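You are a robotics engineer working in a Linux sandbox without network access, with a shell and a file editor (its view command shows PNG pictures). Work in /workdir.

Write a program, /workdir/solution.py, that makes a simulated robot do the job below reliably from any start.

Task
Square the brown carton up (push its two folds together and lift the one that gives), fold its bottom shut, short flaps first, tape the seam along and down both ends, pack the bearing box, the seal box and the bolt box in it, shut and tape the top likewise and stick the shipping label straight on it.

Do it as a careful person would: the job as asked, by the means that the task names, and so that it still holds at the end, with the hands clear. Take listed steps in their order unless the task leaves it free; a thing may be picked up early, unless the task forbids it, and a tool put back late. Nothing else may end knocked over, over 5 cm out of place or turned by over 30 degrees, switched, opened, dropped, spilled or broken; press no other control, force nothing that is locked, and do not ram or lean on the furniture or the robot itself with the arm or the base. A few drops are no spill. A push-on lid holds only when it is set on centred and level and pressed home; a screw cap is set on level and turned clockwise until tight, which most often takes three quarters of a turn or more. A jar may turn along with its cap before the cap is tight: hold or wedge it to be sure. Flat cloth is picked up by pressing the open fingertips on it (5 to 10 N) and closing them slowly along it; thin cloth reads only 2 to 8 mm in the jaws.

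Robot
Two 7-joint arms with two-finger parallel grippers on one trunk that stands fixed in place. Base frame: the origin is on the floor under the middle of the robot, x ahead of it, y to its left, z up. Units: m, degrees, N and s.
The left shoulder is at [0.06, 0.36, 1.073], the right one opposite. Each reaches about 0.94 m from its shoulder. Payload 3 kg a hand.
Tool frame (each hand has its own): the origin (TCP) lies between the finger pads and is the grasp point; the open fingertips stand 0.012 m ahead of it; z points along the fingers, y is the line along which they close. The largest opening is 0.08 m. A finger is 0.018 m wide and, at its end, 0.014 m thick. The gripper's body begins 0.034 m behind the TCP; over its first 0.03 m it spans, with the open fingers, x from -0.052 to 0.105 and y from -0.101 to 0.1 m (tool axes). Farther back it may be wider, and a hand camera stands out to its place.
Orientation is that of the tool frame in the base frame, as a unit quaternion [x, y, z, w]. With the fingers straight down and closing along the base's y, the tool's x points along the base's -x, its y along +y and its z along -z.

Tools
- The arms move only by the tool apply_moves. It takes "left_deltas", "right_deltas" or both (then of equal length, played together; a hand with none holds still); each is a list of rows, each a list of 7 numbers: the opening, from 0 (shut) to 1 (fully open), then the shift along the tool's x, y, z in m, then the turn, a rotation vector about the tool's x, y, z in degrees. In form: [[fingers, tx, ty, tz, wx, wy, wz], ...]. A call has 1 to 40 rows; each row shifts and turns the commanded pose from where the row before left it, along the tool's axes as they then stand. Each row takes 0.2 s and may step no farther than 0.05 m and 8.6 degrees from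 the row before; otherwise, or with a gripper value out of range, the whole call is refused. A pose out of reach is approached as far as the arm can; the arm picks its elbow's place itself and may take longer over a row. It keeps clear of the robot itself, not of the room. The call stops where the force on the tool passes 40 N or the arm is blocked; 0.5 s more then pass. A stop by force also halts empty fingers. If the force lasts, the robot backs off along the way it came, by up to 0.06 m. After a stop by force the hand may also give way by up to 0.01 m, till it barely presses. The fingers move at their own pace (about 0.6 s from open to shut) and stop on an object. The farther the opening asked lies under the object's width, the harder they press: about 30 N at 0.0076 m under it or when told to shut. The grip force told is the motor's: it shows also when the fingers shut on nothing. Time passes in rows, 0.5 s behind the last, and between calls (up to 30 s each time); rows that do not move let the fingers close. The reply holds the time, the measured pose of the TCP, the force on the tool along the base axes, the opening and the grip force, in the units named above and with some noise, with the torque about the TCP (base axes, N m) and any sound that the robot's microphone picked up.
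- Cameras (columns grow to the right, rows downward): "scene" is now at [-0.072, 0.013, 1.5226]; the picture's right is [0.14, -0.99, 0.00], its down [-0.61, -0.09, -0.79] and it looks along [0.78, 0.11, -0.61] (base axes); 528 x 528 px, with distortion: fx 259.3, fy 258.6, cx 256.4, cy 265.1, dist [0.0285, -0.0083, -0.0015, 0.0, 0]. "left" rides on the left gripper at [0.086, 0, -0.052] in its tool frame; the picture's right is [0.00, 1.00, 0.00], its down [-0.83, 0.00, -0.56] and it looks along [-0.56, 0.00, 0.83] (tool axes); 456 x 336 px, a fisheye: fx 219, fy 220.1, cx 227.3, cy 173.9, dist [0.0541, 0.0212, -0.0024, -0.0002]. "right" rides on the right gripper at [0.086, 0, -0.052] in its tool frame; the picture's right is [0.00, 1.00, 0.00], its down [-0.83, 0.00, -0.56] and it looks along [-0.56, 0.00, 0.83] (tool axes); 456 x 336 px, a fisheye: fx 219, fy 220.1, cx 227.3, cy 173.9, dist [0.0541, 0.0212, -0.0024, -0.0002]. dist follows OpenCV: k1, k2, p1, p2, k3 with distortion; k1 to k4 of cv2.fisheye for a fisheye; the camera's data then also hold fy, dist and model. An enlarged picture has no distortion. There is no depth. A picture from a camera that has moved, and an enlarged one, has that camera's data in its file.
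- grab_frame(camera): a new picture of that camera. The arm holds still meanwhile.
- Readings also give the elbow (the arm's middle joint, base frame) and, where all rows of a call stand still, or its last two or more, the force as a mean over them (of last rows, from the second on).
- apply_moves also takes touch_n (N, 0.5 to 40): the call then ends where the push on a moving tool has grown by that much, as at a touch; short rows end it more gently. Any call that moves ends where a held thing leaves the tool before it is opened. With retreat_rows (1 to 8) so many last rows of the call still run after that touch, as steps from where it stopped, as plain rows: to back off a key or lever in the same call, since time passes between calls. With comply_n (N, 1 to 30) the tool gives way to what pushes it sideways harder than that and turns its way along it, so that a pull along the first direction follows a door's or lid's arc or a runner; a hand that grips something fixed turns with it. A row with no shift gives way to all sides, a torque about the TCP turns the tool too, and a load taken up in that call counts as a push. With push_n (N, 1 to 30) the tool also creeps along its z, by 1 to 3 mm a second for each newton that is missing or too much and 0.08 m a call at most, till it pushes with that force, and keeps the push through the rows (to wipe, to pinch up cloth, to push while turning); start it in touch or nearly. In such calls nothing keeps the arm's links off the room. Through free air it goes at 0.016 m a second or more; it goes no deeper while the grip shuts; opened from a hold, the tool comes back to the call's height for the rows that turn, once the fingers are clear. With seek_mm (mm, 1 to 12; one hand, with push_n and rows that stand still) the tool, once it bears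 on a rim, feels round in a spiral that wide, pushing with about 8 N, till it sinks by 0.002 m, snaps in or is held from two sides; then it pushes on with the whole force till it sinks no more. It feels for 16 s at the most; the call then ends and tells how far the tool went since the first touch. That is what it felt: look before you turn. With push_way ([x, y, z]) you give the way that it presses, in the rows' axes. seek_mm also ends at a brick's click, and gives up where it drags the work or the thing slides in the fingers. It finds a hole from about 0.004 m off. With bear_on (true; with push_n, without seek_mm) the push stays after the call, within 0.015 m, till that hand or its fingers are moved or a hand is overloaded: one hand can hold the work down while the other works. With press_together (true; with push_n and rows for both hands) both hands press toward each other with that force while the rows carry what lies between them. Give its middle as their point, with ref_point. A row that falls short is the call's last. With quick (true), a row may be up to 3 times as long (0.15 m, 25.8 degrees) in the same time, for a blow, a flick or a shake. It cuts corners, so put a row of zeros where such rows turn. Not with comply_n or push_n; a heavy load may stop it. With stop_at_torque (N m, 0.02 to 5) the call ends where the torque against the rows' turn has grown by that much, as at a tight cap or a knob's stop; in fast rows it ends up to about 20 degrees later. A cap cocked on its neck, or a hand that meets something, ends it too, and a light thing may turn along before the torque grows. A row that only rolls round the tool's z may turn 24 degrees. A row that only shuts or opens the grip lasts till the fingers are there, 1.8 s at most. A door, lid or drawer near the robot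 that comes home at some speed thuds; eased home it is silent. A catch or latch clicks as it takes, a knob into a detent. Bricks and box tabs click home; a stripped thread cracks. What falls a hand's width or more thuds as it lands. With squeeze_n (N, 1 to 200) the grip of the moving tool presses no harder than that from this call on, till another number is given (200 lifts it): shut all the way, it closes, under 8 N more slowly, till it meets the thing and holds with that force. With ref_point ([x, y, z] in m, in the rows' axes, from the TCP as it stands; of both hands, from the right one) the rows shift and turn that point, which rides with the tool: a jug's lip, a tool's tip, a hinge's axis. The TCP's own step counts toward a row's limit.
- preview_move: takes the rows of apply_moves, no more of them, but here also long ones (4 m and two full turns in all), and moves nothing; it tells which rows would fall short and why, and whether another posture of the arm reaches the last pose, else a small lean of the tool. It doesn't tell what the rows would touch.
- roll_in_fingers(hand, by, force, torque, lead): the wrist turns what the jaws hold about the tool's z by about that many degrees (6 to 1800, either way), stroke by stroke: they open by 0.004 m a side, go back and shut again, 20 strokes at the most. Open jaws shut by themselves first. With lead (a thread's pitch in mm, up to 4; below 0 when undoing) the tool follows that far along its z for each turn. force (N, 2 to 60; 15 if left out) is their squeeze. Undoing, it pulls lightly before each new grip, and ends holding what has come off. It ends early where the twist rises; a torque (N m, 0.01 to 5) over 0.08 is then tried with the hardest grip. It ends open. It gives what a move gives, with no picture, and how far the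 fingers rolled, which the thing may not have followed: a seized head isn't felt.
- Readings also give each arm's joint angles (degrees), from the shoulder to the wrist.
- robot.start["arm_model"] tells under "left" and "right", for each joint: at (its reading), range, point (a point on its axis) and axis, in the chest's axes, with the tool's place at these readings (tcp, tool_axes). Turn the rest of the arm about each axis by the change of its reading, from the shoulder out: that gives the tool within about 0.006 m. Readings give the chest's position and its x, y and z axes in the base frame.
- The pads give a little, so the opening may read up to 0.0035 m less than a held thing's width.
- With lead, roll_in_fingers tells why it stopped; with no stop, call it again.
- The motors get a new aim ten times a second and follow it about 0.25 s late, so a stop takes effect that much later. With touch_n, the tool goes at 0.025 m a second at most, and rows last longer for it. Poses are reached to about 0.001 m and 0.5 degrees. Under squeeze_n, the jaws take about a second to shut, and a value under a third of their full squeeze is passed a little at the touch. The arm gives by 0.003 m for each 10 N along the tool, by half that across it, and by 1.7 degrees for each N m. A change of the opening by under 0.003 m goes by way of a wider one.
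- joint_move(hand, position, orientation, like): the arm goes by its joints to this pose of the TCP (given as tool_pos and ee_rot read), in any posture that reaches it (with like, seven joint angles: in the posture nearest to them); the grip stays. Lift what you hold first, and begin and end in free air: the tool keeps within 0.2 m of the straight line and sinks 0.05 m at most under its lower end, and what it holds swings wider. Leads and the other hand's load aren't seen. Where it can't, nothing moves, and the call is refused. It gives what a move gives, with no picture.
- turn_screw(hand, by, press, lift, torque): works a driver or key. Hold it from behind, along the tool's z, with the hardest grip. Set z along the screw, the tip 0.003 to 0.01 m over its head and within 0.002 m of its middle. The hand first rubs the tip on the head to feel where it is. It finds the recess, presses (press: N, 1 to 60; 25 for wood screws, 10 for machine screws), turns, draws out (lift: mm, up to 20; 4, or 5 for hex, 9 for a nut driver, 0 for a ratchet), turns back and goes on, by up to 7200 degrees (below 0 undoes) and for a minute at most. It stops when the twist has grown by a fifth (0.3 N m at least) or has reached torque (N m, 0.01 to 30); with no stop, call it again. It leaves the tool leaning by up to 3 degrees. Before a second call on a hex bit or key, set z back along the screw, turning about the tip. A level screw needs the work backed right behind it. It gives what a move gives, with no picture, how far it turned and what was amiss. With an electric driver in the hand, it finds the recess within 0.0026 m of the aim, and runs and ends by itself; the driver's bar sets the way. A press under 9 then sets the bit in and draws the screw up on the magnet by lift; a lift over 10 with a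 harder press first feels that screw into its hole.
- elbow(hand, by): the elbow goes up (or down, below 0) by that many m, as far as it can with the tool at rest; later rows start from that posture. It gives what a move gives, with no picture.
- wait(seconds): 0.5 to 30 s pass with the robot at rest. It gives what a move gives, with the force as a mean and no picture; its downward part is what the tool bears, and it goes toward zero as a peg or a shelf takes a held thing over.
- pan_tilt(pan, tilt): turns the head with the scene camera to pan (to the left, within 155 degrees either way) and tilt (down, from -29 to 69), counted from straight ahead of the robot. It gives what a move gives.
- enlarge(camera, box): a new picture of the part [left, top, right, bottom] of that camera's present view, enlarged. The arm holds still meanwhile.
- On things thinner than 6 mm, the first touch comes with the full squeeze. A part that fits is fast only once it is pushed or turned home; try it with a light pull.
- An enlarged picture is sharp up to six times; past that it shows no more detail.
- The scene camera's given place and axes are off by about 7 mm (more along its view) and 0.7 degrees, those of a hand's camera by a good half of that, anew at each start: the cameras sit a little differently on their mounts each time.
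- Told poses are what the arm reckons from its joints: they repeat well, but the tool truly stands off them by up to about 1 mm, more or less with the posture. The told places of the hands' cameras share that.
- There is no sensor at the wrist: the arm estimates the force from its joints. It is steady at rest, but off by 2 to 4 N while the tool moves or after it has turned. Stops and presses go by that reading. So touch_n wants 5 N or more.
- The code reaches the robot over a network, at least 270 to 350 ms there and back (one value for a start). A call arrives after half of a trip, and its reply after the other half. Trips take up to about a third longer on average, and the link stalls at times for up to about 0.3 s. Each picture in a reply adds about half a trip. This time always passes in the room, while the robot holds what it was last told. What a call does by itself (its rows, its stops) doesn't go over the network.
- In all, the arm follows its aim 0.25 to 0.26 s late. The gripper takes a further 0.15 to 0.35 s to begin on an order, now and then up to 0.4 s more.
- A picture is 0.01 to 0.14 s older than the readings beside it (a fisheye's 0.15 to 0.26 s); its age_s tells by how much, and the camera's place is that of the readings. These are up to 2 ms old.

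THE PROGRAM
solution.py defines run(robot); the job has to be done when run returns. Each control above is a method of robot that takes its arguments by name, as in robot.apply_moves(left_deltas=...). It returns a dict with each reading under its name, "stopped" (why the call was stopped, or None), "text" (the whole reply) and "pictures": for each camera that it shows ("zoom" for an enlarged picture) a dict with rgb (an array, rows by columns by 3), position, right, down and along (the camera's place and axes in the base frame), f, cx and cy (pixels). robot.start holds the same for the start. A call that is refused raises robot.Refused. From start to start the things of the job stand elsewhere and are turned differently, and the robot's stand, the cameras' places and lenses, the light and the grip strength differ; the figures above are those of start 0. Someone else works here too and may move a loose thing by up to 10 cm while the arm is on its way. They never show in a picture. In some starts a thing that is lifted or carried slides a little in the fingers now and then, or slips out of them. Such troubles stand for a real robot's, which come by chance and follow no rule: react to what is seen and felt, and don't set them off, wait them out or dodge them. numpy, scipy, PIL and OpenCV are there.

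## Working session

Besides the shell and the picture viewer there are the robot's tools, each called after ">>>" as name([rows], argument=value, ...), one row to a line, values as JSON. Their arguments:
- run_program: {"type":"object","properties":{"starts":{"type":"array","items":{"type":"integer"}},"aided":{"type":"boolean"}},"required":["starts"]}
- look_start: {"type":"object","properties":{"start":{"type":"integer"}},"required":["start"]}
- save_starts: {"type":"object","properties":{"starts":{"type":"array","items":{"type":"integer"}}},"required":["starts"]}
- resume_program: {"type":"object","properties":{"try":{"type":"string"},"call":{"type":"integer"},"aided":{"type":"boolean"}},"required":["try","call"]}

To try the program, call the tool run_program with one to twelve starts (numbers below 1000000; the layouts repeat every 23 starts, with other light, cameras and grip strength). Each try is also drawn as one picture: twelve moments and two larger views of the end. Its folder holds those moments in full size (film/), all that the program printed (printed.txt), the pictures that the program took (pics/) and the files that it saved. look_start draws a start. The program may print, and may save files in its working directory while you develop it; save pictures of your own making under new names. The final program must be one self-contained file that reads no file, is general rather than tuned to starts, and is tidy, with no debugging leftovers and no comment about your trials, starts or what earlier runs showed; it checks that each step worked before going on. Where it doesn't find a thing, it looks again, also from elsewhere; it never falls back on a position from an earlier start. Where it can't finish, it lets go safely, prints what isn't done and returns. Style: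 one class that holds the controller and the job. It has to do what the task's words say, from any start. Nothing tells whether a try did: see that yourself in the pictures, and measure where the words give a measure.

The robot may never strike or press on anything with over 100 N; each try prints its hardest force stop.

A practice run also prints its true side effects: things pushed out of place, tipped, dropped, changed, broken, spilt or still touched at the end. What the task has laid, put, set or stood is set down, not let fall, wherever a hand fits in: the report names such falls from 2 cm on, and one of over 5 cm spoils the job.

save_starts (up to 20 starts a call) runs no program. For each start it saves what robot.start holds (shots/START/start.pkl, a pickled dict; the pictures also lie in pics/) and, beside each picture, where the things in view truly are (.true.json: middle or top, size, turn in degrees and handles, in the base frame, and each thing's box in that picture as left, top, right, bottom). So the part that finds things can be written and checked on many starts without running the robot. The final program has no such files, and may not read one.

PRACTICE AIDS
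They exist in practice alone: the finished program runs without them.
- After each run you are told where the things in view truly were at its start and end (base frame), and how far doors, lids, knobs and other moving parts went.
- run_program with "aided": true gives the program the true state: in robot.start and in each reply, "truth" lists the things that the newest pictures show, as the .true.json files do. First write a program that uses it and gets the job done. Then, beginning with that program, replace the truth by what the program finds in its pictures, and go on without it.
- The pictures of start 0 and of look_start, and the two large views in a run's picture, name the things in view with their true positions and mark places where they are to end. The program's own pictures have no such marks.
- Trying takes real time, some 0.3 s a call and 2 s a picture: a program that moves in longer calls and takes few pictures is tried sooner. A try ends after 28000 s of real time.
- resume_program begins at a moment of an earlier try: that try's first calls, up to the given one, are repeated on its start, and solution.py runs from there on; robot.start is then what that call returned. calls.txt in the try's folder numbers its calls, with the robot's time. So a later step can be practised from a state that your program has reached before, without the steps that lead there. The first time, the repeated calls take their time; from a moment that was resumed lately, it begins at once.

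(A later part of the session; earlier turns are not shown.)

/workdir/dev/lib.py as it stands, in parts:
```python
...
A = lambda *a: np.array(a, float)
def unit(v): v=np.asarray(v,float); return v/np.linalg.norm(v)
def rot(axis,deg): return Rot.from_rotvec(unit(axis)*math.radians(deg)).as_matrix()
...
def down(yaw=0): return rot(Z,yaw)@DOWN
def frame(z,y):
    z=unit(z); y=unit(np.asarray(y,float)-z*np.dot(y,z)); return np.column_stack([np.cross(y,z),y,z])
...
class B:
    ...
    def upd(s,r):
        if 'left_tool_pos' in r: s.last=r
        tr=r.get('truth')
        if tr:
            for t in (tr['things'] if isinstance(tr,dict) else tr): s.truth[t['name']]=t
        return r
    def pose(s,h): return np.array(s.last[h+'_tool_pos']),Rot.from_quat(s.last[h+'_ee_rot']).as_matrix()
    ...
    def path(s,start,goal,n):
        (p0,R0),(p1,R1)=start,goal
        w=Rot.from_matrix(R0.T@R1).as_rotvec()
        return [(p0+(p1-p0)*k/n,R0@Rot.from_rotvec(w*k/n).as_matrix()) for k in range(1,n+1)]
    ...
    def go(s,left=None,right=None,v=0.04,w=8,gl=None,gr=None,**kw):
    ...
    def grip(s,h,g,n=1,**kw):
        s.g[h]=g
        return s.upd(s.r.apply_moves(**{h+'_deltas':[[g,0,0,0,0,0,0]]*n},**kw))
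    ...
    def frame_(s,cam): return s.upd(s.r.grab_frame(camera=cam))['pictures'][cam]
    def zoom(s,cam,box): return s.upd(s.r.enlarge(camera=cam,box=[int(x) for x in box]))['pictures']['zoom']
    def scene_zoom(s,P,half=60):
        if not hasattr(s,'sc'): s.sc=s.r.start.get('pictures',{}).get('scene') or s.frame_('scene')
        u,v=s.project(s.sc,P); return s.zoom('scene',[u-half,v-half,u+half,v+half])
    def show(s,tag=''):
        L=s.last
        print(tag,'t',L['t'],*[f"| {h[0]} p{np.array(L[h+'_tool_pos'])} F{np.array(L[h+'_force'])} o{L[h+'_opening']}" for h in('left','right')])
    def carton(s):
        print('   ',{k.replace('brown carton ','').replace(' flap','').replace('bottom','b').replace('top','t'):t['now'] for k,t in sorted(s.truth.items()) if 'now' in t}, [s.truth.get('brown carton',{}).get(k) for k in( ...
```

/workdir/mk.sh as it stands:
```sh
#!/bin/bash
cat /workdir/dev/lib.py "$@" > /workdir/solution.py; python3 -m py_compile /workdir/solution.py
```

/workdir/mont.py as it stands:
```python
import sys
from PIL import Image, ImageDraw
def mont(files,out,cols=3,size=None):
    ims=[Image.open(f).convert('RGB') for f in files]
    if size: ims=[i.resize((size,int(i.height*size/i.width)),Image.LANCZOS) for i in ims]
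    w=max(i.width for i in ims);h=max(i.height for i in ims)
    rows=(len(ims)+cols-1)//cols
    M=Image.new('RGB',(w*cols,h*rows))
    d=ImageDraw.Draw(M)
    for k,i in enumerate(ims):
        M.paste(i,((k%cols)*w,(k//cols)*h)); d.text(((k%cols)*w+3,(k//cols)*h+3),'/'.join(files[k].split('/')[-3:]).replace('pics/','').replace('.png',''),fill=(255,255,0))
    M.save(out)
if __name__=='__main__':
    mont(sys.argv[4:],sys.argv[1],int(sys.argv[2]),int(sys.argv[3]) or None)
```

View /tmp/m.png

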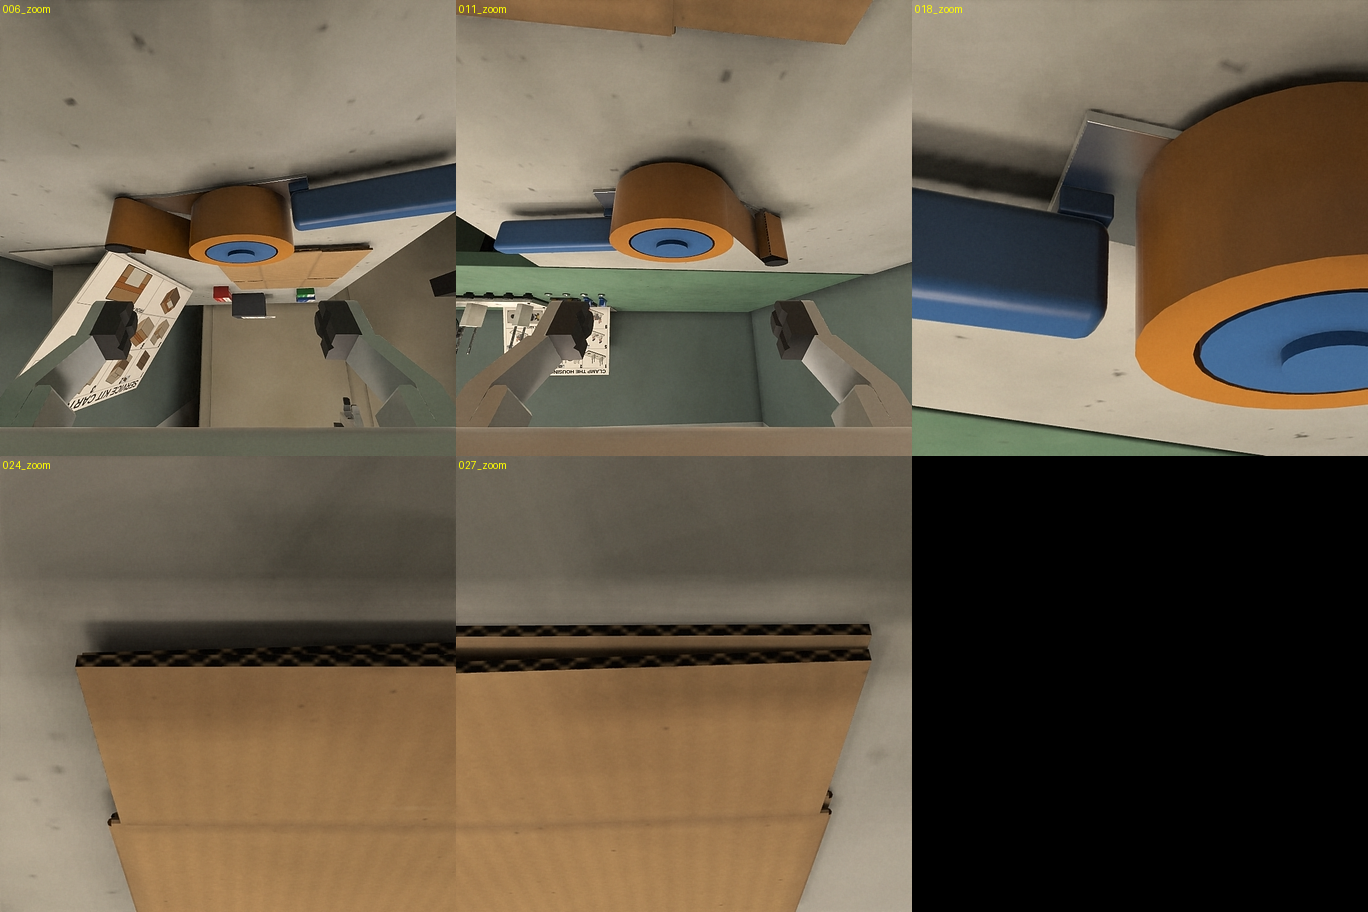

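```bash
cd /workdir; cat > dev/kin.py <<'EOF'
import pickle, numpy as np
from scipy.spatial.transform import Rotation as Rot
from scipy.optimize import least_squares
_st=pickle.load(open('/workdir/shots/0/start.pkl','rb'))
class Arm:
    def __init__(s,h):
        m=_st['arm_model'][h]; s.h=h
        s.at=np.array(m['at']); s.rng=np.array(m['range'],float); s.pt=np.array(m['point'])+[0,0,1.073]
        s.ax=np.array(m['axis']); s.ax/=np.linalg.norm(s.ax,axis=1)[:,None]
        s.tcp=np.array(m['tcp'])+[0,0,1.073]; s.R=Rot.from_matrix(np.array(m['tool_axes']).T).as_matrix()
    def fk(s,q,full=False):
        R=np.eye(3);t=np.zeros(3);P=[];Ax=[]
        for i in range(7):
            P.append(R@s.pt[i]+t);Ax.append(R@s.ax[i])
            a=np.radians(q[i]-s.at[i]);k=s.ax[i];K=np.array([[0,-k[2],k[1]],[k[2],0,-k[0]],[-k[1],k[0],0]])
            r=np.eye(3)+np.sin(a)*K+(1-np.cos(a))*K@K
            t=t+R@(s.pt[i]-r@s.pt[i]);R=R@r
        if full: return R@s.tcp+t,R@s.R,np.array(P),np.array(Ax)
        return R@s.tcp+t,R@s.R
    def ik(s,p,R,q0=None,it=60,margin=4):
        q=np.array(s.at if q0 is None else q0,float); mid=s.rng.mean(1); half=(s.rng[:,1]-s.rng[:,0])/2
        for k in range(it):
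            a,B,P,Ax=s.fk(q,True)
            e=np.r_[p-a,0.3*Rot.from_matrix(R@B.T).as_rotvec()]
            J=np.vstack([np.cross(Ax,a-P).T,0.3*Ax.T])
            u=(q-mid)/half; w=1/(1+30*np.abs(u)**12)
            Ji=(J*w).T@np.linalg.inv((J*w)@J.T+1e-4*np.eye(6))
            n=np.linalg.norm(e); e=e*min(1,0.08/max(n,1e-9))
            g=-0.15*u**3*(k<it-10)
            q=np.clip(q+np.degrees(Ji@e+(np.eye(7)-Ji@J)@g),s.rng[:,0]+margin,s.rng[:,1]-margin)
        a,B=s.fk(q)
        return q,np.linalg.norm(p-a),np.degrees(Rot.from_matrix(R@B.T).magnitude())
    def sols(s,p,R,n=12,seed=0):
        rg=np.random.default_rng(seed);out=[]
        for i in range(n):
            q0=s.at if i==0 else rg.uniform(s.rng[:,0]*0.7,s.rng[:,1]*0.7)
            q,e,a=s.ik(p,R,q0,80)
            if e<0.002 and a<0.5 and not any(np.abs(q-o).max()<15 for o in out): out.append(q)
        return out
    def marg(s,q): return np.minimum(q-s.rng[:,0],s.rng[:,1]-q).min()
ARM={h:Arm(h) for h in('left','right')}
if __name__=='__main__':
    np.set_printoptions(precision=3,suppress=True)
    for k in (1,5):
        st=pickle.load(open(f'/workdir/shots/{k}/start.pkl','rb'))
        for h in ARM: print(ARM[h].fk(st[h+'_joint angles'])[0],st[h+'_tool_pos'])
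    print(ARM['right'].fk([0,0,0,90,0,90,0],True))
    print(ARM['left'].fk([0,0,0,90,0,90,0],True))
EOF
python3 dev/kin.py
cat > dev/e2.py <<'EOF'
def run(robot):
    b=B(robot)
    R=down(10); d=-R[:,0]
    H=A(0.665,-0.389,0.769)+d*0.02
    b.go(right=[A(0.55,-0.35,1.0),(H+A(0,0,0.12),R)],left=A(0.45,0.45,1.05))
    b.zoom('right',[100,100,356,336])
    b.go(right=(H,R),v=0.02); b.show()
    b.grip('right',0); b.show(); print(b.last['right_grip_force'])
    b.go(right=H+A(0,0,0.15),v=0.02); b.upd(robot.wait(seconds=1)); b.show(); print(b.last['right_torque'])
    b.zoom('right',[100,100,356,336])
    b.upd(robot.pan_tilt(pan=-10,tilt=45)); b.sc=b.frame_('scene')
    def see(p,R):
        b.go(right=(p,R)); b.upd(robot.wait(seconds=0.5)); b.show(); print(b.last['right_ee_rot'],b.last['right_torque'],b.truth['blue tape gun'])
        p,R=b.pose('right')
        b.scene_zoom(p-R[:,0]*0.17+R[:,1]*0.0,45)
    see(A(0.42,-0.25,1.0),down(90))
    see(A(0.42,-0.25,1.0),rot(Y,-40)@down(90))
    see(A(0.42,-0.25,1.0),rot(Y,40)@down(90))
    see(A(0.42,-0.15,1.0),down(130))
    see(A(0.42,-0.15,1.0),down(50))
EOF
./mk.sh dev/e2.py
```

```text
[0.528 0.345 1.03 ] [0.5279, 0.3451, 1.0299]
[ 0.655 -0.142  1.054] [0.6553, -0.1424, 1.0533]
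[0.516 0.439 0.983] [0.516, 0.438, 0.9826]
[ 0.409 -0.043  1.061] [0.4083, -0.0434, 1.0606]
(array([ 0.615, -0.36 ,  1.264]), array([[-1., -0., -0.],
       [-0.,  1.,  0.],
       [ 0.,  0., -1.]]), array([[ 0.06 , -0.36 ,  1.073],
       [ 0.06 , -0.36 ,  1.073],
       [ 0.06 , -0.36 ,  1.389],
       [ 0.143, -0.36 ,  1.389],
       [ 0.527, -0.36 ,  1.471],
       [ 0.527, -0.36 ,  1.471],
       [ 0.615, -0.36 ,  1.364]]), array([[ 0.,  0.,  1.],
       [-0.,  1.,  0.],
       [ 0., -0.,  1.],
       [-0.,  1., -0.],
       [ 1.,  0., -0.],
       [-0.,  1.,  0.],
       [-0.,  0., -1.]]))
(array([0.615, 0.36 , 1.264]), array([[-1., -0.,  0.],
       [-0.,  1., -0.],
       [-0., -0., -1.]]), array([[0.06 , 0.36 , 1.073],
       [0.06 , 0.36 , 1.073],
       [0.06 , 0.36 , 1.389],
       [0.143, 0.36 , 1.389],
       [0.527, 0.36 , 1.471],
       [0.527, 0.36 , 1.471],
       [0.615, 0.36 , 1.364]]), array([[ 0.,  0., -1.],
       [-0.,  1.,  0.],
       [-0.,  0., -1.],
       [-0.,  1.,  0.],
       [-1., -0.,  0.],
       [-0.,  1., -0.],
       [-0.,  0.,  1.]]))
```

>>> run_program(starts=[8], aided=true)

```text
start 8: the program ran to its end; ended at 38 s after 24 calls; force stops 0; side effects: pk gun is still touched; picture: runs/005_start8/film.png
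truly, at the start (base frame, m): brown carton middle [0.73, 0.06, 0.742], turned -90.0 degrees; bearing box middle [0.65, 0.34, 0.752], turned -93.0 degrees; brown carton inside top [0.685, 0.06, 0.818], turned -90.0 degrees; seal box middle [0.66, 0.24, 0.75], turned -86.0 degrees; bolt box middle [0.91, 0.175, 0.757], turned -93.0 degrees; shipping label middle [0.815, 0.335, 0.815], turned -90.0 degrees; brown carton back bottom flap middle [0.641, -0.09, 0.751], turned to 0.0 degrees (shut 90.0, open 0.0); brown carton back wall middle [0.73, -0.09, 0.751], turned to 178.0 degrees (shut 90.0, open 0.0); brown carton front bottom flap middle [0.641, 0.06, 0.742], turned to 0.0 degrees (shut 90.0, open 0.0); brown carton left bottom flap middle [0.645, 0.09, 0.748], turned to 0.0 degrees (shut 90.0, open 0.0); brown carton left wall middle [0.73, 0.09, 0.748], turned to 2.0 degrees (shut 90.0, open 0.0); brown carton back top flap middle [0.819, -0.09, 0.751], turned to 0.0 degrees (shut 90.0, open 0.0); label feeder middle [0.841, 0.335, 0.777], turned -90.0 degrees; blue tape gun middle [0.754, -0.356, 0.769], turned 10.0 degrees; brown carton front top flap middle [0.819, 0.06, 0.742], turned to 0.0 degrees (shut 90.0, open 0.0); brown carton left top flap middle [0.815, 0.09, 0.748], turned to 0.0 degrees (shut 90.0, open 0.0)
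truly, at the end (base frame, m): brown carton middle [0.73, 0.06, 0.742], turned -90.0 degrees; bearing box middle [0.65, 0.34, 0.752], turned -93.0 degrees; brown carton inside top [0.685, 0.06, 0.818], turned -90.0 degrees; seal box middle [0.66, 0.24, 0.75], turned -86.0 degrees; bolt box middle [0.91, 0.175, 0.757], turned -93.0 degrees; shipping label middle [0.815, 0.335, 0.815], turned -90.0 degrees; blue tape gun middle [0.453, -0.083, 1.0], turned 50.0 degrees; brown carton back bottom flap middle [0.641, -0.09, 0.751], turned to 0.0 degrees (shut 90.0, open 0.0); brown carton right bottom flap middle [0.645, -0.12, 0.744], turned to -0.0 degrees (shut 90.0, open 0.0); brown carton front bottom flap middle [0.641, 0.06, 0.742], turned to 0.0 degrees (shut 90.0, open 0.0); brown carton back wall middle [0.73, -0.09, 0.751], turned to 178.0 degrees (shut 90.0, open 0.0); brown carton left bottom flap middle [0.645, 0.09, 0.748], turned to 0.0 degrees (shut 90.0, open 0.0)
truly, parts that move: brown carton back bottom flap turns from 90 (shut) to 0 (open) degrees: 0 at the start, 0 to 0 on the way, 0 at the end; brown carton back wall turns from 90 (shut) to 0 (open) degrees: 178 at the start, 178 to 178 on the way, 178 at the end; brown carton front bottom flap turns from 90 (shut) to 0 (open) degrees: 0 at the start, 0 to 0 on the way, 0 at the end; brown carton left bottom flap turns from 90 (shut) to 0 (open) degrees: 0 at the start, 0 to 0 on the way, 0 at the end; brown carton left wall turns from 90 (shut) to 0 (open) degrees: 2 at the start, 2 to 2 on the way, 2 at the end; brown carton back top flap turns from 90 (shut) to 0 (open) degrees: 0 at the start, 0 to 0 on the way, 0 at the end; brown carton front top flap turns from 90 (shut) to 0 (open) degrees: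 0 at the start, 0 to 0 on the way, 0 at the end; brown carton left top flap turns from 90 (shut) to 0 (open) degrees: 0 at the start, 0 to 0 on the way, 0 at the end
 t 6.1 | l p[0.4506 0.4497 1.0505] F[ 0.2 -0.8 -0.2] o0.08 | r p[ 0.6852 -0.3854  0.7675] F[ 0.7 -0.1 -0.5] o0.08
 t 7.7 | l p[0.4505 0.4497 1.0506] F[ 1.2 -1.3 -0.4] o0.08 | r p[ 0.6851 -0.3853  0.7676] F[ 1.6 -0.4  0.6] o0.0218
39.9
 t 12.0 | l p[0.4505 0.4497 1.0506] F[ 0.8 -1.2 -0.1] o0.08 | r p[ 0.6832 -0.3865  0.9191] F[-0.6  0.2 -3.7] o0.0218
[-0.28, 0.33, 0.0]
 t 18.9 | l p[0.4505 0.4497 1.0506] F[-0.4 -1.7  0. ] o0.08 | r p[ 0.4209 -0.2493  0.9994] F[2.8 2.4 1.7] o0.0218
[-0.706, 0.708, -0.001, 0.0] [-0.69, -0.06, 0.1] {'name': 'blue tape gun', 'centre': [0.404, -0.176, 1.0], 'size': [0.307, 0.125, 0.058], 'yaw': 90.0, 'tilt': 0, 'foot_top_z': [0.97, 1.031], 'handles': [[0.421, -0.27, 1.001]]}
 t 22.9 | l p[0.4507 0.45   1.0503] F[ 0.5 -2.   0.5] o0.08 | r p[ 0.4196 -0.2494  1.0001] F[ 1.5  2.3 -1.6] o0.0218
[0.666, -0.664, 0.24, -0.24] [-0.57, 0.03, -0.23] {'name': 'blue tape gun', 'centre': [0.406, -0.177, 0.99], 'size': [0.307, 0.125, 0.058], 'yaw': 90.0, 'tilt': 40, 'foot_top_z': [0.926, 1.053], 'handles': [[0.419, -0.27, 1.002]]}
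 t 27.9 | l p[0.4506 0.45   1.0503] F[-0.1 -1.   0.1] o0.08 | r p[ 0.4198 -0.2505  1.0001] F[5.2 4.1 2.4] o0.0218
[-0.664, 0.667, 0.24, -0.239] [-0.74, -0.26, 0.27] {'name': 'blue tape gun', 'centre': [0.407, -0.178, 1.011], 'size': [0.307, 0.125, 0.058], 'yaw': 90.0, 'tilt': 40, 'foot_top_z': [0.947, 1.075], 'handles': [[0.421, -0.271, 1.002]]}
 t 32.2 | l p[0.4506 0.4499 1.0503] F[-0.1 -0.5  0.3] o0.08 | r p[ 0.4198 -0.1502  1.    ] F[4.5 4.  1.4] o0.0218
[0.907, -0.42, -0.002, -0.001] [-0.67, 0.09, 0.09] {'name': 'blue tape gun', 'centre': [0.359, -0.106, 1.0], 'size': [0.307, 0.125, 0.058], 'yaw': 130.0, 'tilt': 1, 'foot_top_z': [0.969, 1.032], 'handles': [[0.433, -0.166, 1.002]]}
 t 37.3 | l p[0.4506 0.45   1.0503] F[ 0.  -0.3  0.5] o0.08 | r p[ 0.4193 -0.1502  1.0002] F[ 1.6  2.1 -0.9] o0.0218
[-0.423, 0.906, 0.001, 0.002] [-0.63, 0.32, 0.08] {'name': 'blue tape gun', 'centre': [0.453, -0.083, 1.0], 'size': [0.307, 0.125, 0.058], 'yaw': 50.0, 'tilt': 1, 'foot_top_z': [0.968, 1.032], 'handles': [[0.406, -0.166, 1.002]]}
```

```bash
cd /workdir/runs/005_start8; python3 ../../mont.py /tmp/m.png 3 0 $(ls pics/*zoom.png | tail -6)
```

```text
(no output)
```

View /tmp/m.png

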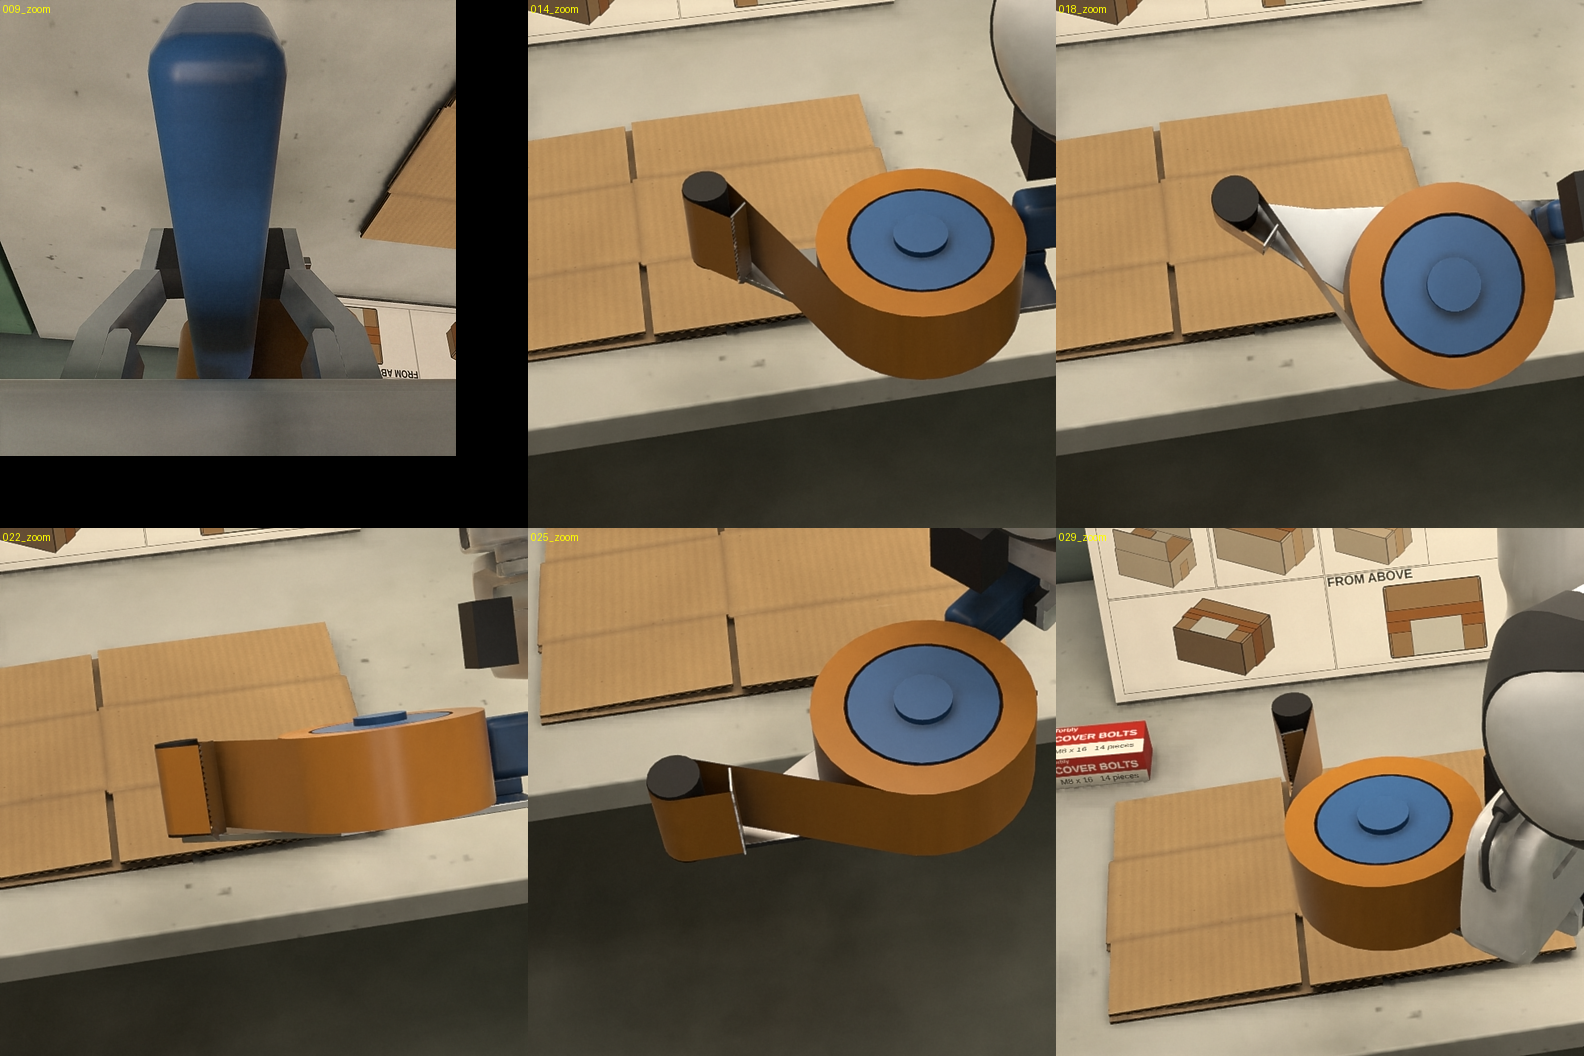

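```bash
cd /workdir; cat > dev/viz.py <<'EOF'
import json,cv2,numpy as np
from scipy.spatial.transform import Rotation as Rot
def load(f):
    d=json.load(open(f.replace('.png','.json'))); d={k:(np.array(v) if isinstance(v,list) else v) for k,v in d.items()}
    d['rgb']=cv2.imread(f)[:,:,::-1].copy(); return d
def project(pic,P):
    d=np.asarray(P,float)-pic['position']; x,y,z=d@pic['right'],d@pic['down'],d@pic['along']
    if pic.get('model')=='fisheye':
        r=np.hypot(x,y); th=np.arctan2(r,z); k=pic['dist']; td=th*(1+k[0]*th**2+k[1]*th**4+k[2]*th**6+k[3]*th**8)
        a,b=x/r*td,y/r*td
    else:
        a,b=x/z,y/z
        if 'dist' in pic:
            k=pic['dist']; r2=a*a+b*b; f=1+k[0]*r2+k[1]*r2*r2
            a,b=a*f+2*k[2]*a*b+k[3]*(r2+2*a*a),b*f+k[2]*(r2+2*b*b)+2*k[3]*a*b
    return np.stack([pic['cx']+pic['f']*a,pic['cy']+pic.get('fy',pic['f'])*b],-1)
def rect(pic,o,ex,ey,xr,yr,res=0.00025,grid=0.01):
    xs=np.arange(xr[0],xr[1],res); ys=np.arange(yr[1],yr[0],-res)
    P=np.asarray(o)+xs[None,:,None]*ex+ys[:,None,None]*ey
    uv=project(pic,P).astype(np.float32)
    im=cv2.remap(pic['rgb'],uv[...,0],uv[...,1],cv2.INTER_CUBIC)
    if grid:
        ov=im.copy()
        for x in np.arange(np.ceil(xr[0]/grid)*grid,xr[1],grid):
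            u=int(round((x-xr[0])/res)); cv2.line(ov,(u,0),(u,len(ys)),(0,255,255),1); cv2.putText(im,f'{x*1000:.0f}',(u+1,12),0,0.35,(255,0,0),1)
        for y in np.arange(np.ceil(yr[0]/grid)*grid,yr[1],grid):
            v=int(round((yr[1]-y)/res)); cv2.line(ov,(0,v),(len(xs),v),(0,255,255),1); cv2.putText(im,f'{y*1000:.0f}',(1,v-1),0,0.35,(255,0,0),1)
        im=cv2.addWeighted(im,0.75,ov,0.25,0)
    return im
def save(f,im): cv2.imwrite(f,im[:,:,::-1])
EOF
python3 - <<'EOF'
import sys; sys.path.insert(0,'dev')
from viz import *
out=[]
for f,p,q in(('018',[0.4196,-0.2494,1.0001],[0.666,-0.664,0.24,-0.24]),('014',[0.4209,-0.2493,0.9994],[-0.706,0.708,-0.001,0.0])):
    pic=load(f'runs/005_start8/pics/{f}_zoom.png'); R=Rot.from_quat(q).as_matrix()
    out.append(rect(pic,np.array(p)-R[:,2]*0.026,-R[:,0],R[:,1],(0.0,0.25),(-0.03,0.095),0.00025))
save('/tmp/m.png',np.vstack(out))
EOF
```

```text
(no output)
```

View /tmp/m.png

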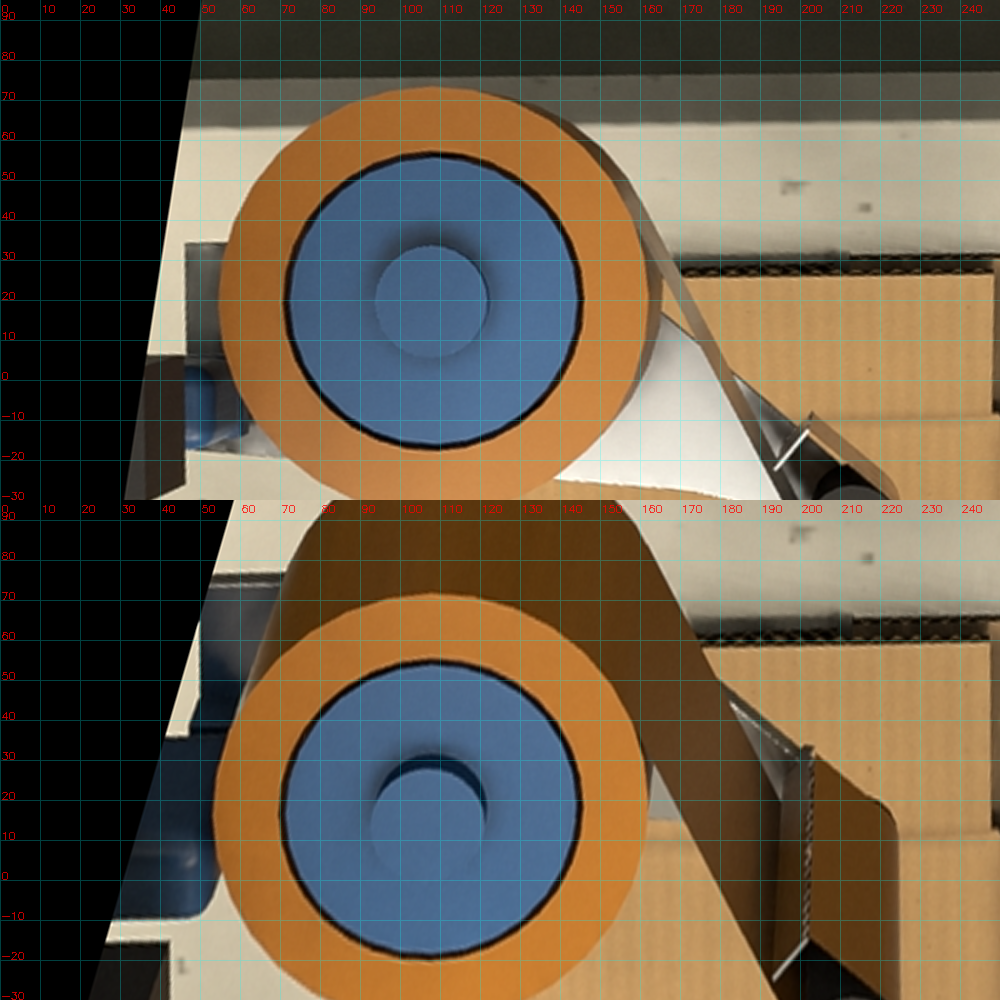

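```bash
cd /workdir; python3 - <<'EOF'
import sys; sys.path.insert(0,'dev')
from viz import *
out=[]
for f,p,q in(('018',[0.4196,-0.2494,1.0001],[0.666,-0.664,0.24,-0.24]),):
    pic=load(f'runs/005_start8/pics/{f}_zoom.png'); R=Rot.from_quat(q).as_matrix()
    a=rect(pic,np.array(p)-R[:,2]*0.026,-R[:,0],R[:,1],(0.03,0.24),(-0.06,0.08),0.00025)
    b=rect(pic,np.array(p)-R[:,2]*0.026,-R[:,0],R[:,1],(0.17,0.24),(-0.065,0.005),0.000125,0.005)
save('/tmp/m.png',np.hstack([a[:560],b[:560]]))
EOF
```

```text
(no output)
```

View /tmp/m.png

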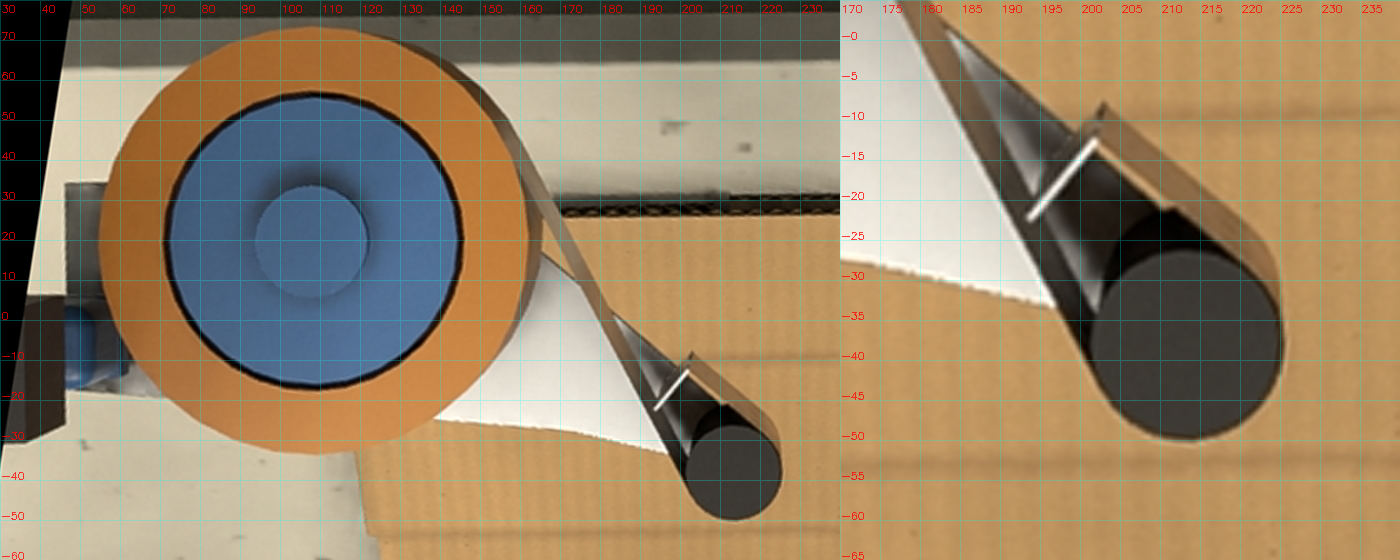

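```bash
cd /workdir
cat > dev/e3.py <<'EOF'
def run(robot):
    b=B(robot)
    b.go(right=[A(0.5,-0.25,1.0)],left=A(0.5,0.35,1.05))
    b.upd(robot.pan_tilt(pan=0,tilt=40)); b.sc=b.frame_('scene')
    # hand views
    b.go(right=(A(0.40,-0.05,1.12),rot(Y,-40)@down(90)),gr=0.6); p,R=b.pose('right'); b.scene_zoom(p-R[:,2]*0.05,55); print(p,b.last['right_ee_rot'])
    b.go(right=(A(0.40,-0.05,1.12),rot(Y,-40)@down(0)),gr=0.6); p,R=b.pose('right'); b.scene_zoom(p-R[:,2]*0.05,55); print(p,b.last['right_ee_rot'])
    x=0.73; yA=0.165; yB=-0.045
    RL=rot(X,-15)@down(-90); RR=down(90)
    b.go(right=(A(x,-0.215,0.85),RR),left=(A(x,0.19,0.85),RL),gl=0.6,gr=0.6)
    b.go(right=A(x,-0.215,0.7535),left=A(x,0.19,0.7555),v=0.02); b.show()
    b.go(right=A(x,-0.2075,0.7535),left=A(x,0.179,0.7555),v=0.003); b.show(); b.carton()
    b.scene_zoom(A(x,-0.015,0.78),80)
    b.go(right=A(x,-0.203,0.7535),v=0.002); b.show(); b.carton()
    for a in (5,10,20,30,45):
        a=math.radians(a)
        b.go(right=A(x,yB-0.15*math.cos(a)-0.008,0.7485+0.15*math.sin(a)),v=0.005); b.show(); b.carton()
    b.scene_zoom(A(x,-0.015,0.78),80)
    b.go(left=A(x,0.19,0.8),v=0.01); b.show(); b.carton()
    b.go(right=b.pose('right')[0]+A(0,-0.06,0),v=0.005); b.show(); b.carton()
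    b.scene_zoom(A(x,-0.015,0.78),80)
EOF
./mk.sh dev/e3.py
```

```text
(no output)
```

>>> run_program(starts=[8], aided=true)

```text
start 8: the program ran to its end; ended at 38 s after 21 calls; force stops 0; side effects: none; picture: runs/006_start8/film.png
truly, at the start (base frame, m): brown carton middle [0.73, 0.06, 0.742], turned -90.0 degrees; bearing box middle [0.65, 0.34, 0.752], turned -93.0 degrees; brown carton inside top [0.685, 0.06, 0.818], turned -90.0 degrees; seal box middle [0.66, 0.24, 0.75], turned -86.0 degrees; bolt box middle [0.91, 0.175, 0.757], turned -93.0 degrees; shipping label middle [0.815, 0.335, 0.815], turned -90.0 degrees; brown carton back bottom flap middle [0.641, -0.09, 0.751], turned to 0.0 degrees (shut 90.0, open 0.0); brown carton back wall middle [0.73, -0.09, 0.751], turned to 178.0 degrees (shut 90.0, open 0.0); brown carton front bottom flap middle [0.641, 0.06, 0.742], turned to 0.0 degrees (shut 90.0, open 0.0); brown carton left bottom flap middle [0.645, 0.09, 0.748], turned to 0.0 degrees (shut 90.0, open 0.0); brown carton left wall middle [0.73, 0.09, 0.748], turned to 2.0 degrees (shut 90.0, open 0.0); brown carton back top flap middle [0.819, -0.09, 0.751], turned to 0.0 degrees (shut 90.0, open 0.0); label feeder middle [0.841, 0.335, 0.777], turned -90.0 degrees; blue tape gun middle [0.754, -0.356, 0.769], turned 10.0 degrees; brown carton front top flap middle [0.819, 0.06, 0.742], turned to 0.0 degrees (shut 90.0, open 0.0); brown carton left top flap middle [0.815, 0.09, 0.748], turned to 0.0 degrees (shut 90.0, open 0.0)
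truly, at the end (base frame, m): brown carton middle [0.73, 0.062, 0.742], turned -90.0 degrees; bearing box middle [0.65, 0.34, 0.752], turned -93.0 degrees; brown carton inside top [0.685, 0.062, 0.818], turned -90.0 degrees; seal box middle [0.66, 0.24, 0.75], turned -86.0 degrees; bolt box middle [0.91, 0.175, 0.757], turned -93.0 degrees; shipping label middle [0.815, 0.335, 0.815], turned -90.0 degrees; brown carton left wall middle [0.73, 0.092, 0.748], turned to 2.0 degrees (shut 90.0, open 0.0); brown carton left bottom flap middle [0.645, 0.092, 0.748], turned to 0.0 degrees (shut 90.0, open 0.0); brown carton left top flap middle [0.815, 0.092, 0.748], turned to 0.0 degrees (shut 90.0, open 0.0); brown carton right wall middle [0.73, -0.118, 0.744], turned to 2.0 degrees (shut 90.0, open 0.0); blue tape gun middle [0.754, -0.356, 0.769], turned 10.0 degrees; brown carton front bottom flap middle [0.641, 0.062, 0.742], turned to 0.0 degrees (shut 90.0, open 0.0); brown carton front top flap middle [0.819, 0.062, 0.742], turned to 0.0 degrees (shut 90.0, open 0.0); brown carton back wall middle [0.73, -0.088, 0.751], turned to 178.0 degrees (shut 90.0, open 0.0); brown carton right top flap middle [0.815, -0.118, 0.744], turned to -0.0 degrees (shut 90.0, open 0.0); brown carton right bottom flap middle [0.645, -0.118, 0.744], turned to -0.0 degrees (shut 90.0, open 0.0)
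truly, parts that move: brown carton back bottom flap turns from 90 (shut) to 0 (open) degrees: 0 at the start, 0 to 0 on the way, 0 at the end; brown carton back wall turns from 90 (shut) to 0 (open) degrees: 178 at the start, 178 to 178 on the way, 178 at the end; brown carton front bottom flap turns from 90 (shut) to 0 (open) degrees: 0 at the start, 0 to 0 on the way, 0 at the end; brown carton left bottom flap turns from 90 (shut) to 0 (open) degrees: 0 at the start, 0 to 0 on the way, 0 at the end; brown carton left wall turns from 90 (shut) to 0 (open) degrees: 2 at the start, 2 to 2 on the way, 2 at the end; brown carton back top flap turns from 90 (shut) to 0 (open) degrees: 0 at the start, 0 to 0 on the way, 0 at the end; brown carton front top flap turns from 90 (shut) to 0 (open) degrees: 0 at the start, 0 to 0 on the way, 0 at the end; brown carton left top flap turns from 90 (shut) to 0 (open) degrees: 0 at the start, 0 to 0 on the way, 0 at the end
 b': 0.0, 'left t': 0.0, 'left wall': 2.0, 'right b': -0.0} [[0.73, 0.06, 0.742], -90.0, 0]
 t 21.8 | l p[0.7302 0.1787 0.7556] F[-0.7 -5.3  1.4] o0.0481 | r p[ 0.7301 -0.2033  0.7544] F[4.1 2.9 5.9] o0.0481
    {'back b': 0.0, 'back t': 0.0, 'back wall': 178.0, 'front b': 0.0, 'front t': 0.0, 'left b': 0.0, 'left t': 0.0, 'left wall': 2.0, 'right b': -0.0} [[0.73, 0.061, 0.742], -90.0, 0]
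 t 23.1 | l p[0.7303 0.1788 0.7556] F[-0.8 -4.8  1.5] o0.0481 | r p[ 0.7303 -0.2022  0.7619] F[2.9 3.4 5.1] o0.0481
    {'back b': 0.0, 'back t': 0.0, 'back wall': 178.0, 'front b': 0.0, 'front t': 0.0, 'left b': 0.0, 'left t': 0.0, 'left wall': 2.0, 'right b': -0.0} [[0.73, 0.062, 0.742], -90.0, 0]
 t 24.5 | l p[0.7303 0.1789 0.7555] F[-0.4 -4.2  1.3] o0.0481 | r p[ 0.7295 -0.2008  0.7736] F[3.3 2.1 4.8] o0.0481
    {'back b': 0.0, 'back t': 0.0, 'back wall': 178.0, 'front b': 0.0, 'front t': 0.0, 'left b': 0.0, 'left t': 0.0, 'left wall': 2.0, 'right b': -0.0} [[0.73, 0.062, 0.742], -90.0, 0]
 t 26.6 | l p[0.7302 0.179  0.7556] F[-0.4 -4.   1.9] o0.0481 | r p[ 0.7299 -0.1936  0.7999] F[3.4 3.7 4.4] o0.0481
    {'back b': 0.0, 'back t': 0.0, 'back wall': 178.0, 'front b': 0.0, 'front t': 0.0, 'left b': 0.0, 'left t': 0.0, 'left wall': 2.0, 'right b': -0.0} [[0.73, 0.062, 0.742], -90.0, 0]
 t 28.6 | l p[0.7302 0.179  0.7556] F[-0.5 -3.2  1.4] o0.0481 | r p[ 0.73   -0.1826  0.8232] F[4.  3.3 6.1] o0.0481
    {'back b': 0.0, 'back t': 0.0, 'back wall': 178.0, 'front b': 0.0, 'front t': 0.0, 'left b': 0.0, 'left t': 0.0, 'left wall': 2.0, 'right b': -0.0} [[0.73, 0.062, 0.742], -90.0, 0]
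 t 31.1 | l p[0.7302 0.179  0.7556] F[-0.9 -3.3  2.2] o0.0481 | r p[ 0.7305 -0.1595  0.8544] F[3.7 3.  4.7] o0.0481
    {'back b': 0.0, 'back t': 0.0, 'back wall': 178.0, 'front b': 0.0, 'front t': 0.0, 'left b': 0.0, 'left t': 0.0, 'left wall': 2.0, 'right b': -0.0} [[0.73, 0.062, 0.742], -90.0, 0]
 t 33.5 | l p[0.7292 0.1896 0.799 ] F[-1.  -2.9  1.1] o0.0481 | r p[ 0.7306 -0.1593  0.8546] F[2.7 3.3 4.3] o0.0481
    {'back b': 0.0, 'back t': 0.0, 'back wall': 178.0, 'front b': 0.0, 'front t': 0.0, 'left b': 0.0, 'left t': 0.0, 'left wall': 2.0, 'right b': -0.0} [[0.73, 0.062, 0.742], -90.0, 0]
 t 36.8 | l p[0.7291 0.1898 0.7995] F[-0.7 -2.6  1. ] o0.0481 | r p[ 0.7302 -0.219   0.8545] F[3.3 2.7 4.9] o0.0481
    {'back b': 0.0, 'back t': 0.0, 'back wall': 178.0, 'front b': 0.0, 'front t': 0.0, 'left b': 0.0, 'left t': 0.0, 'left wall': 2.0, 'right b': -0.0} [[0.73, 0.062, 0.742], -90.0, 0]
```

```bash
cd /workdir/runs/006_start8; head -3 printed.txt; python3 ../../mont.py /tmp/m.png 3 0 $(ls pics/*zoom.png | head -3)
```

```text
[ 0.4    -0.0491  1.1196] [-0.664, 0.665, -0.244, 0.24]
[ 0.4002 -0.051   1.12  ] [0.0, 0.939, 0.003, 0.343]
 t 18.1 | l p[0.7304 0.1897 0.7559] F[-0.8 -4.8  1.6] o0.0481 | r p[ 0.7299 -0.2167  0.7525] F[3.5 2.6 6. ] o0.0481
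```

View /tmp/m.png

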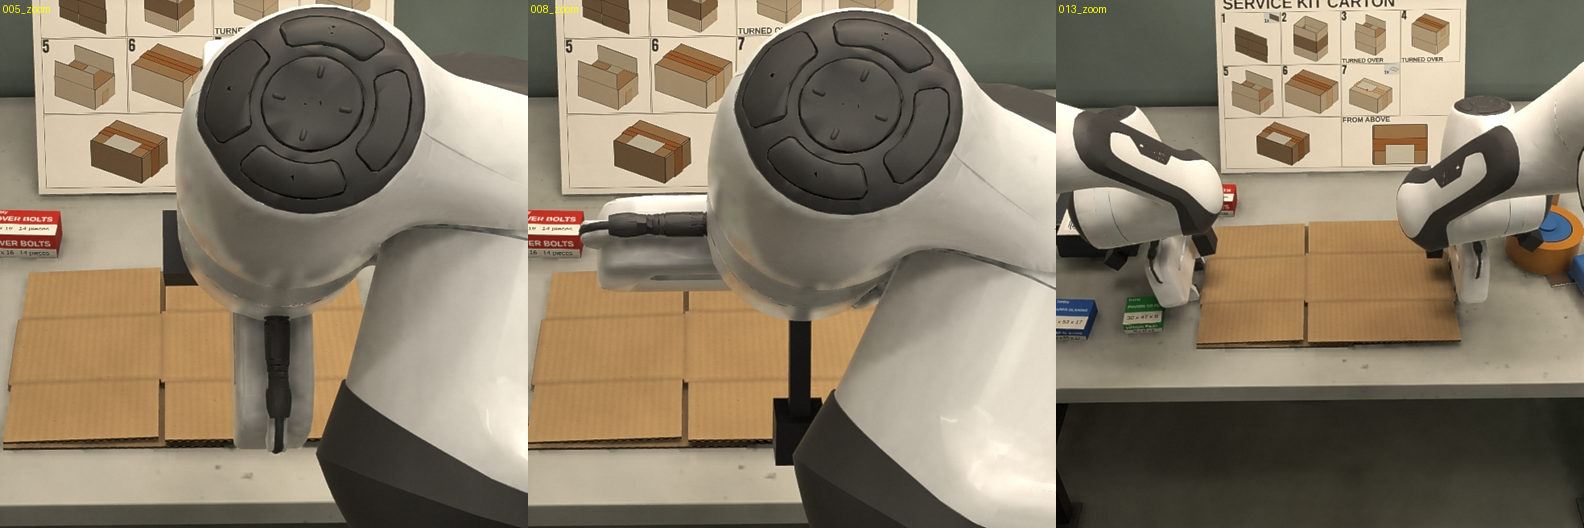

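```bash
cd /workdir; cat >> dev/lib.py <<'EOF'
_LOG=[]
def log(*a):
    _LOG.append(' '.join(str(x) for x in a)); open('log.txt','w').write('\n'.join(_LOG)+'\n')
print=log
EOF
cat > dev/e3.py <<'EOF'
def run(robot):
    b=B(robot)
    b.go(right=[A(0.5,-0.25,1.0)],left=A(0.5,0.40,1.05))
    b.upd(robot.pan_tilt(pan=0,tilt=40)); b.sc=b.frame_('scene')
    view=unit(A(0.45,0.0,1.08)-b.sc['position'])
    for yy in (view,np.cross(Y,view)):
        b.go(right=(A(0.45,0.05,1.08),frame(Y,-yy if yy[0]>0 else yy)),gr=0.6); p,R=b.pose('right'); b.scene_zoom(p-R[:,2]*0.07,52); print(p,b.last['right_ee_rot'],b.last['right_joint angles'])
    x=0.73; yA=0.165; yB=-0.045
    RL=rot(X,-15)@down(-90); RR=down(90)
    b.go(right=(A(0.55,-0.2,1.0),RR))
    b.go(right=(A(x,-0.215,0.85),RR),left=(A(x,0.19,0.85),RL),gl=0.6,gr=0.6)
    b.go(right=A(x,-0.215,0.7545),left=A(x,0.19,0.7555),v=0.02); b.show()
    b.go(right=A(x,-0.2075,0.7545),left=A(x,0.177,0.7555),v=0.003); b.show(); b.carton()
    for y in(-0.203,-0.201,-0.199):
        b.go(right=A(x,y,0.7545),v=0.002); b.show(); b.carton()
    for a in (5,10,20,30,45):
        a=math.radians(a)
        b.go(right=A(x,yB-0.15*math.cos(a)-0.004,0.7485+0.15*math.sin(a)),v=0.005); b.show(); b.carton()
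    b.scene_zoom(A(x,-0.015,0.78),80)
    b.go(left=A(x,0.19,0.8),v=0.01); b.show(); b.carton()
    b.go(right=b.pose('right')[0]+A(0,-0.06,0),v=0.005); b.show(); b.carton()
    b.scene_zoom(A(x,-0.015,0.78),80)
EOF
./mk.sh dev/e3.py
```

```text
(no output)
```

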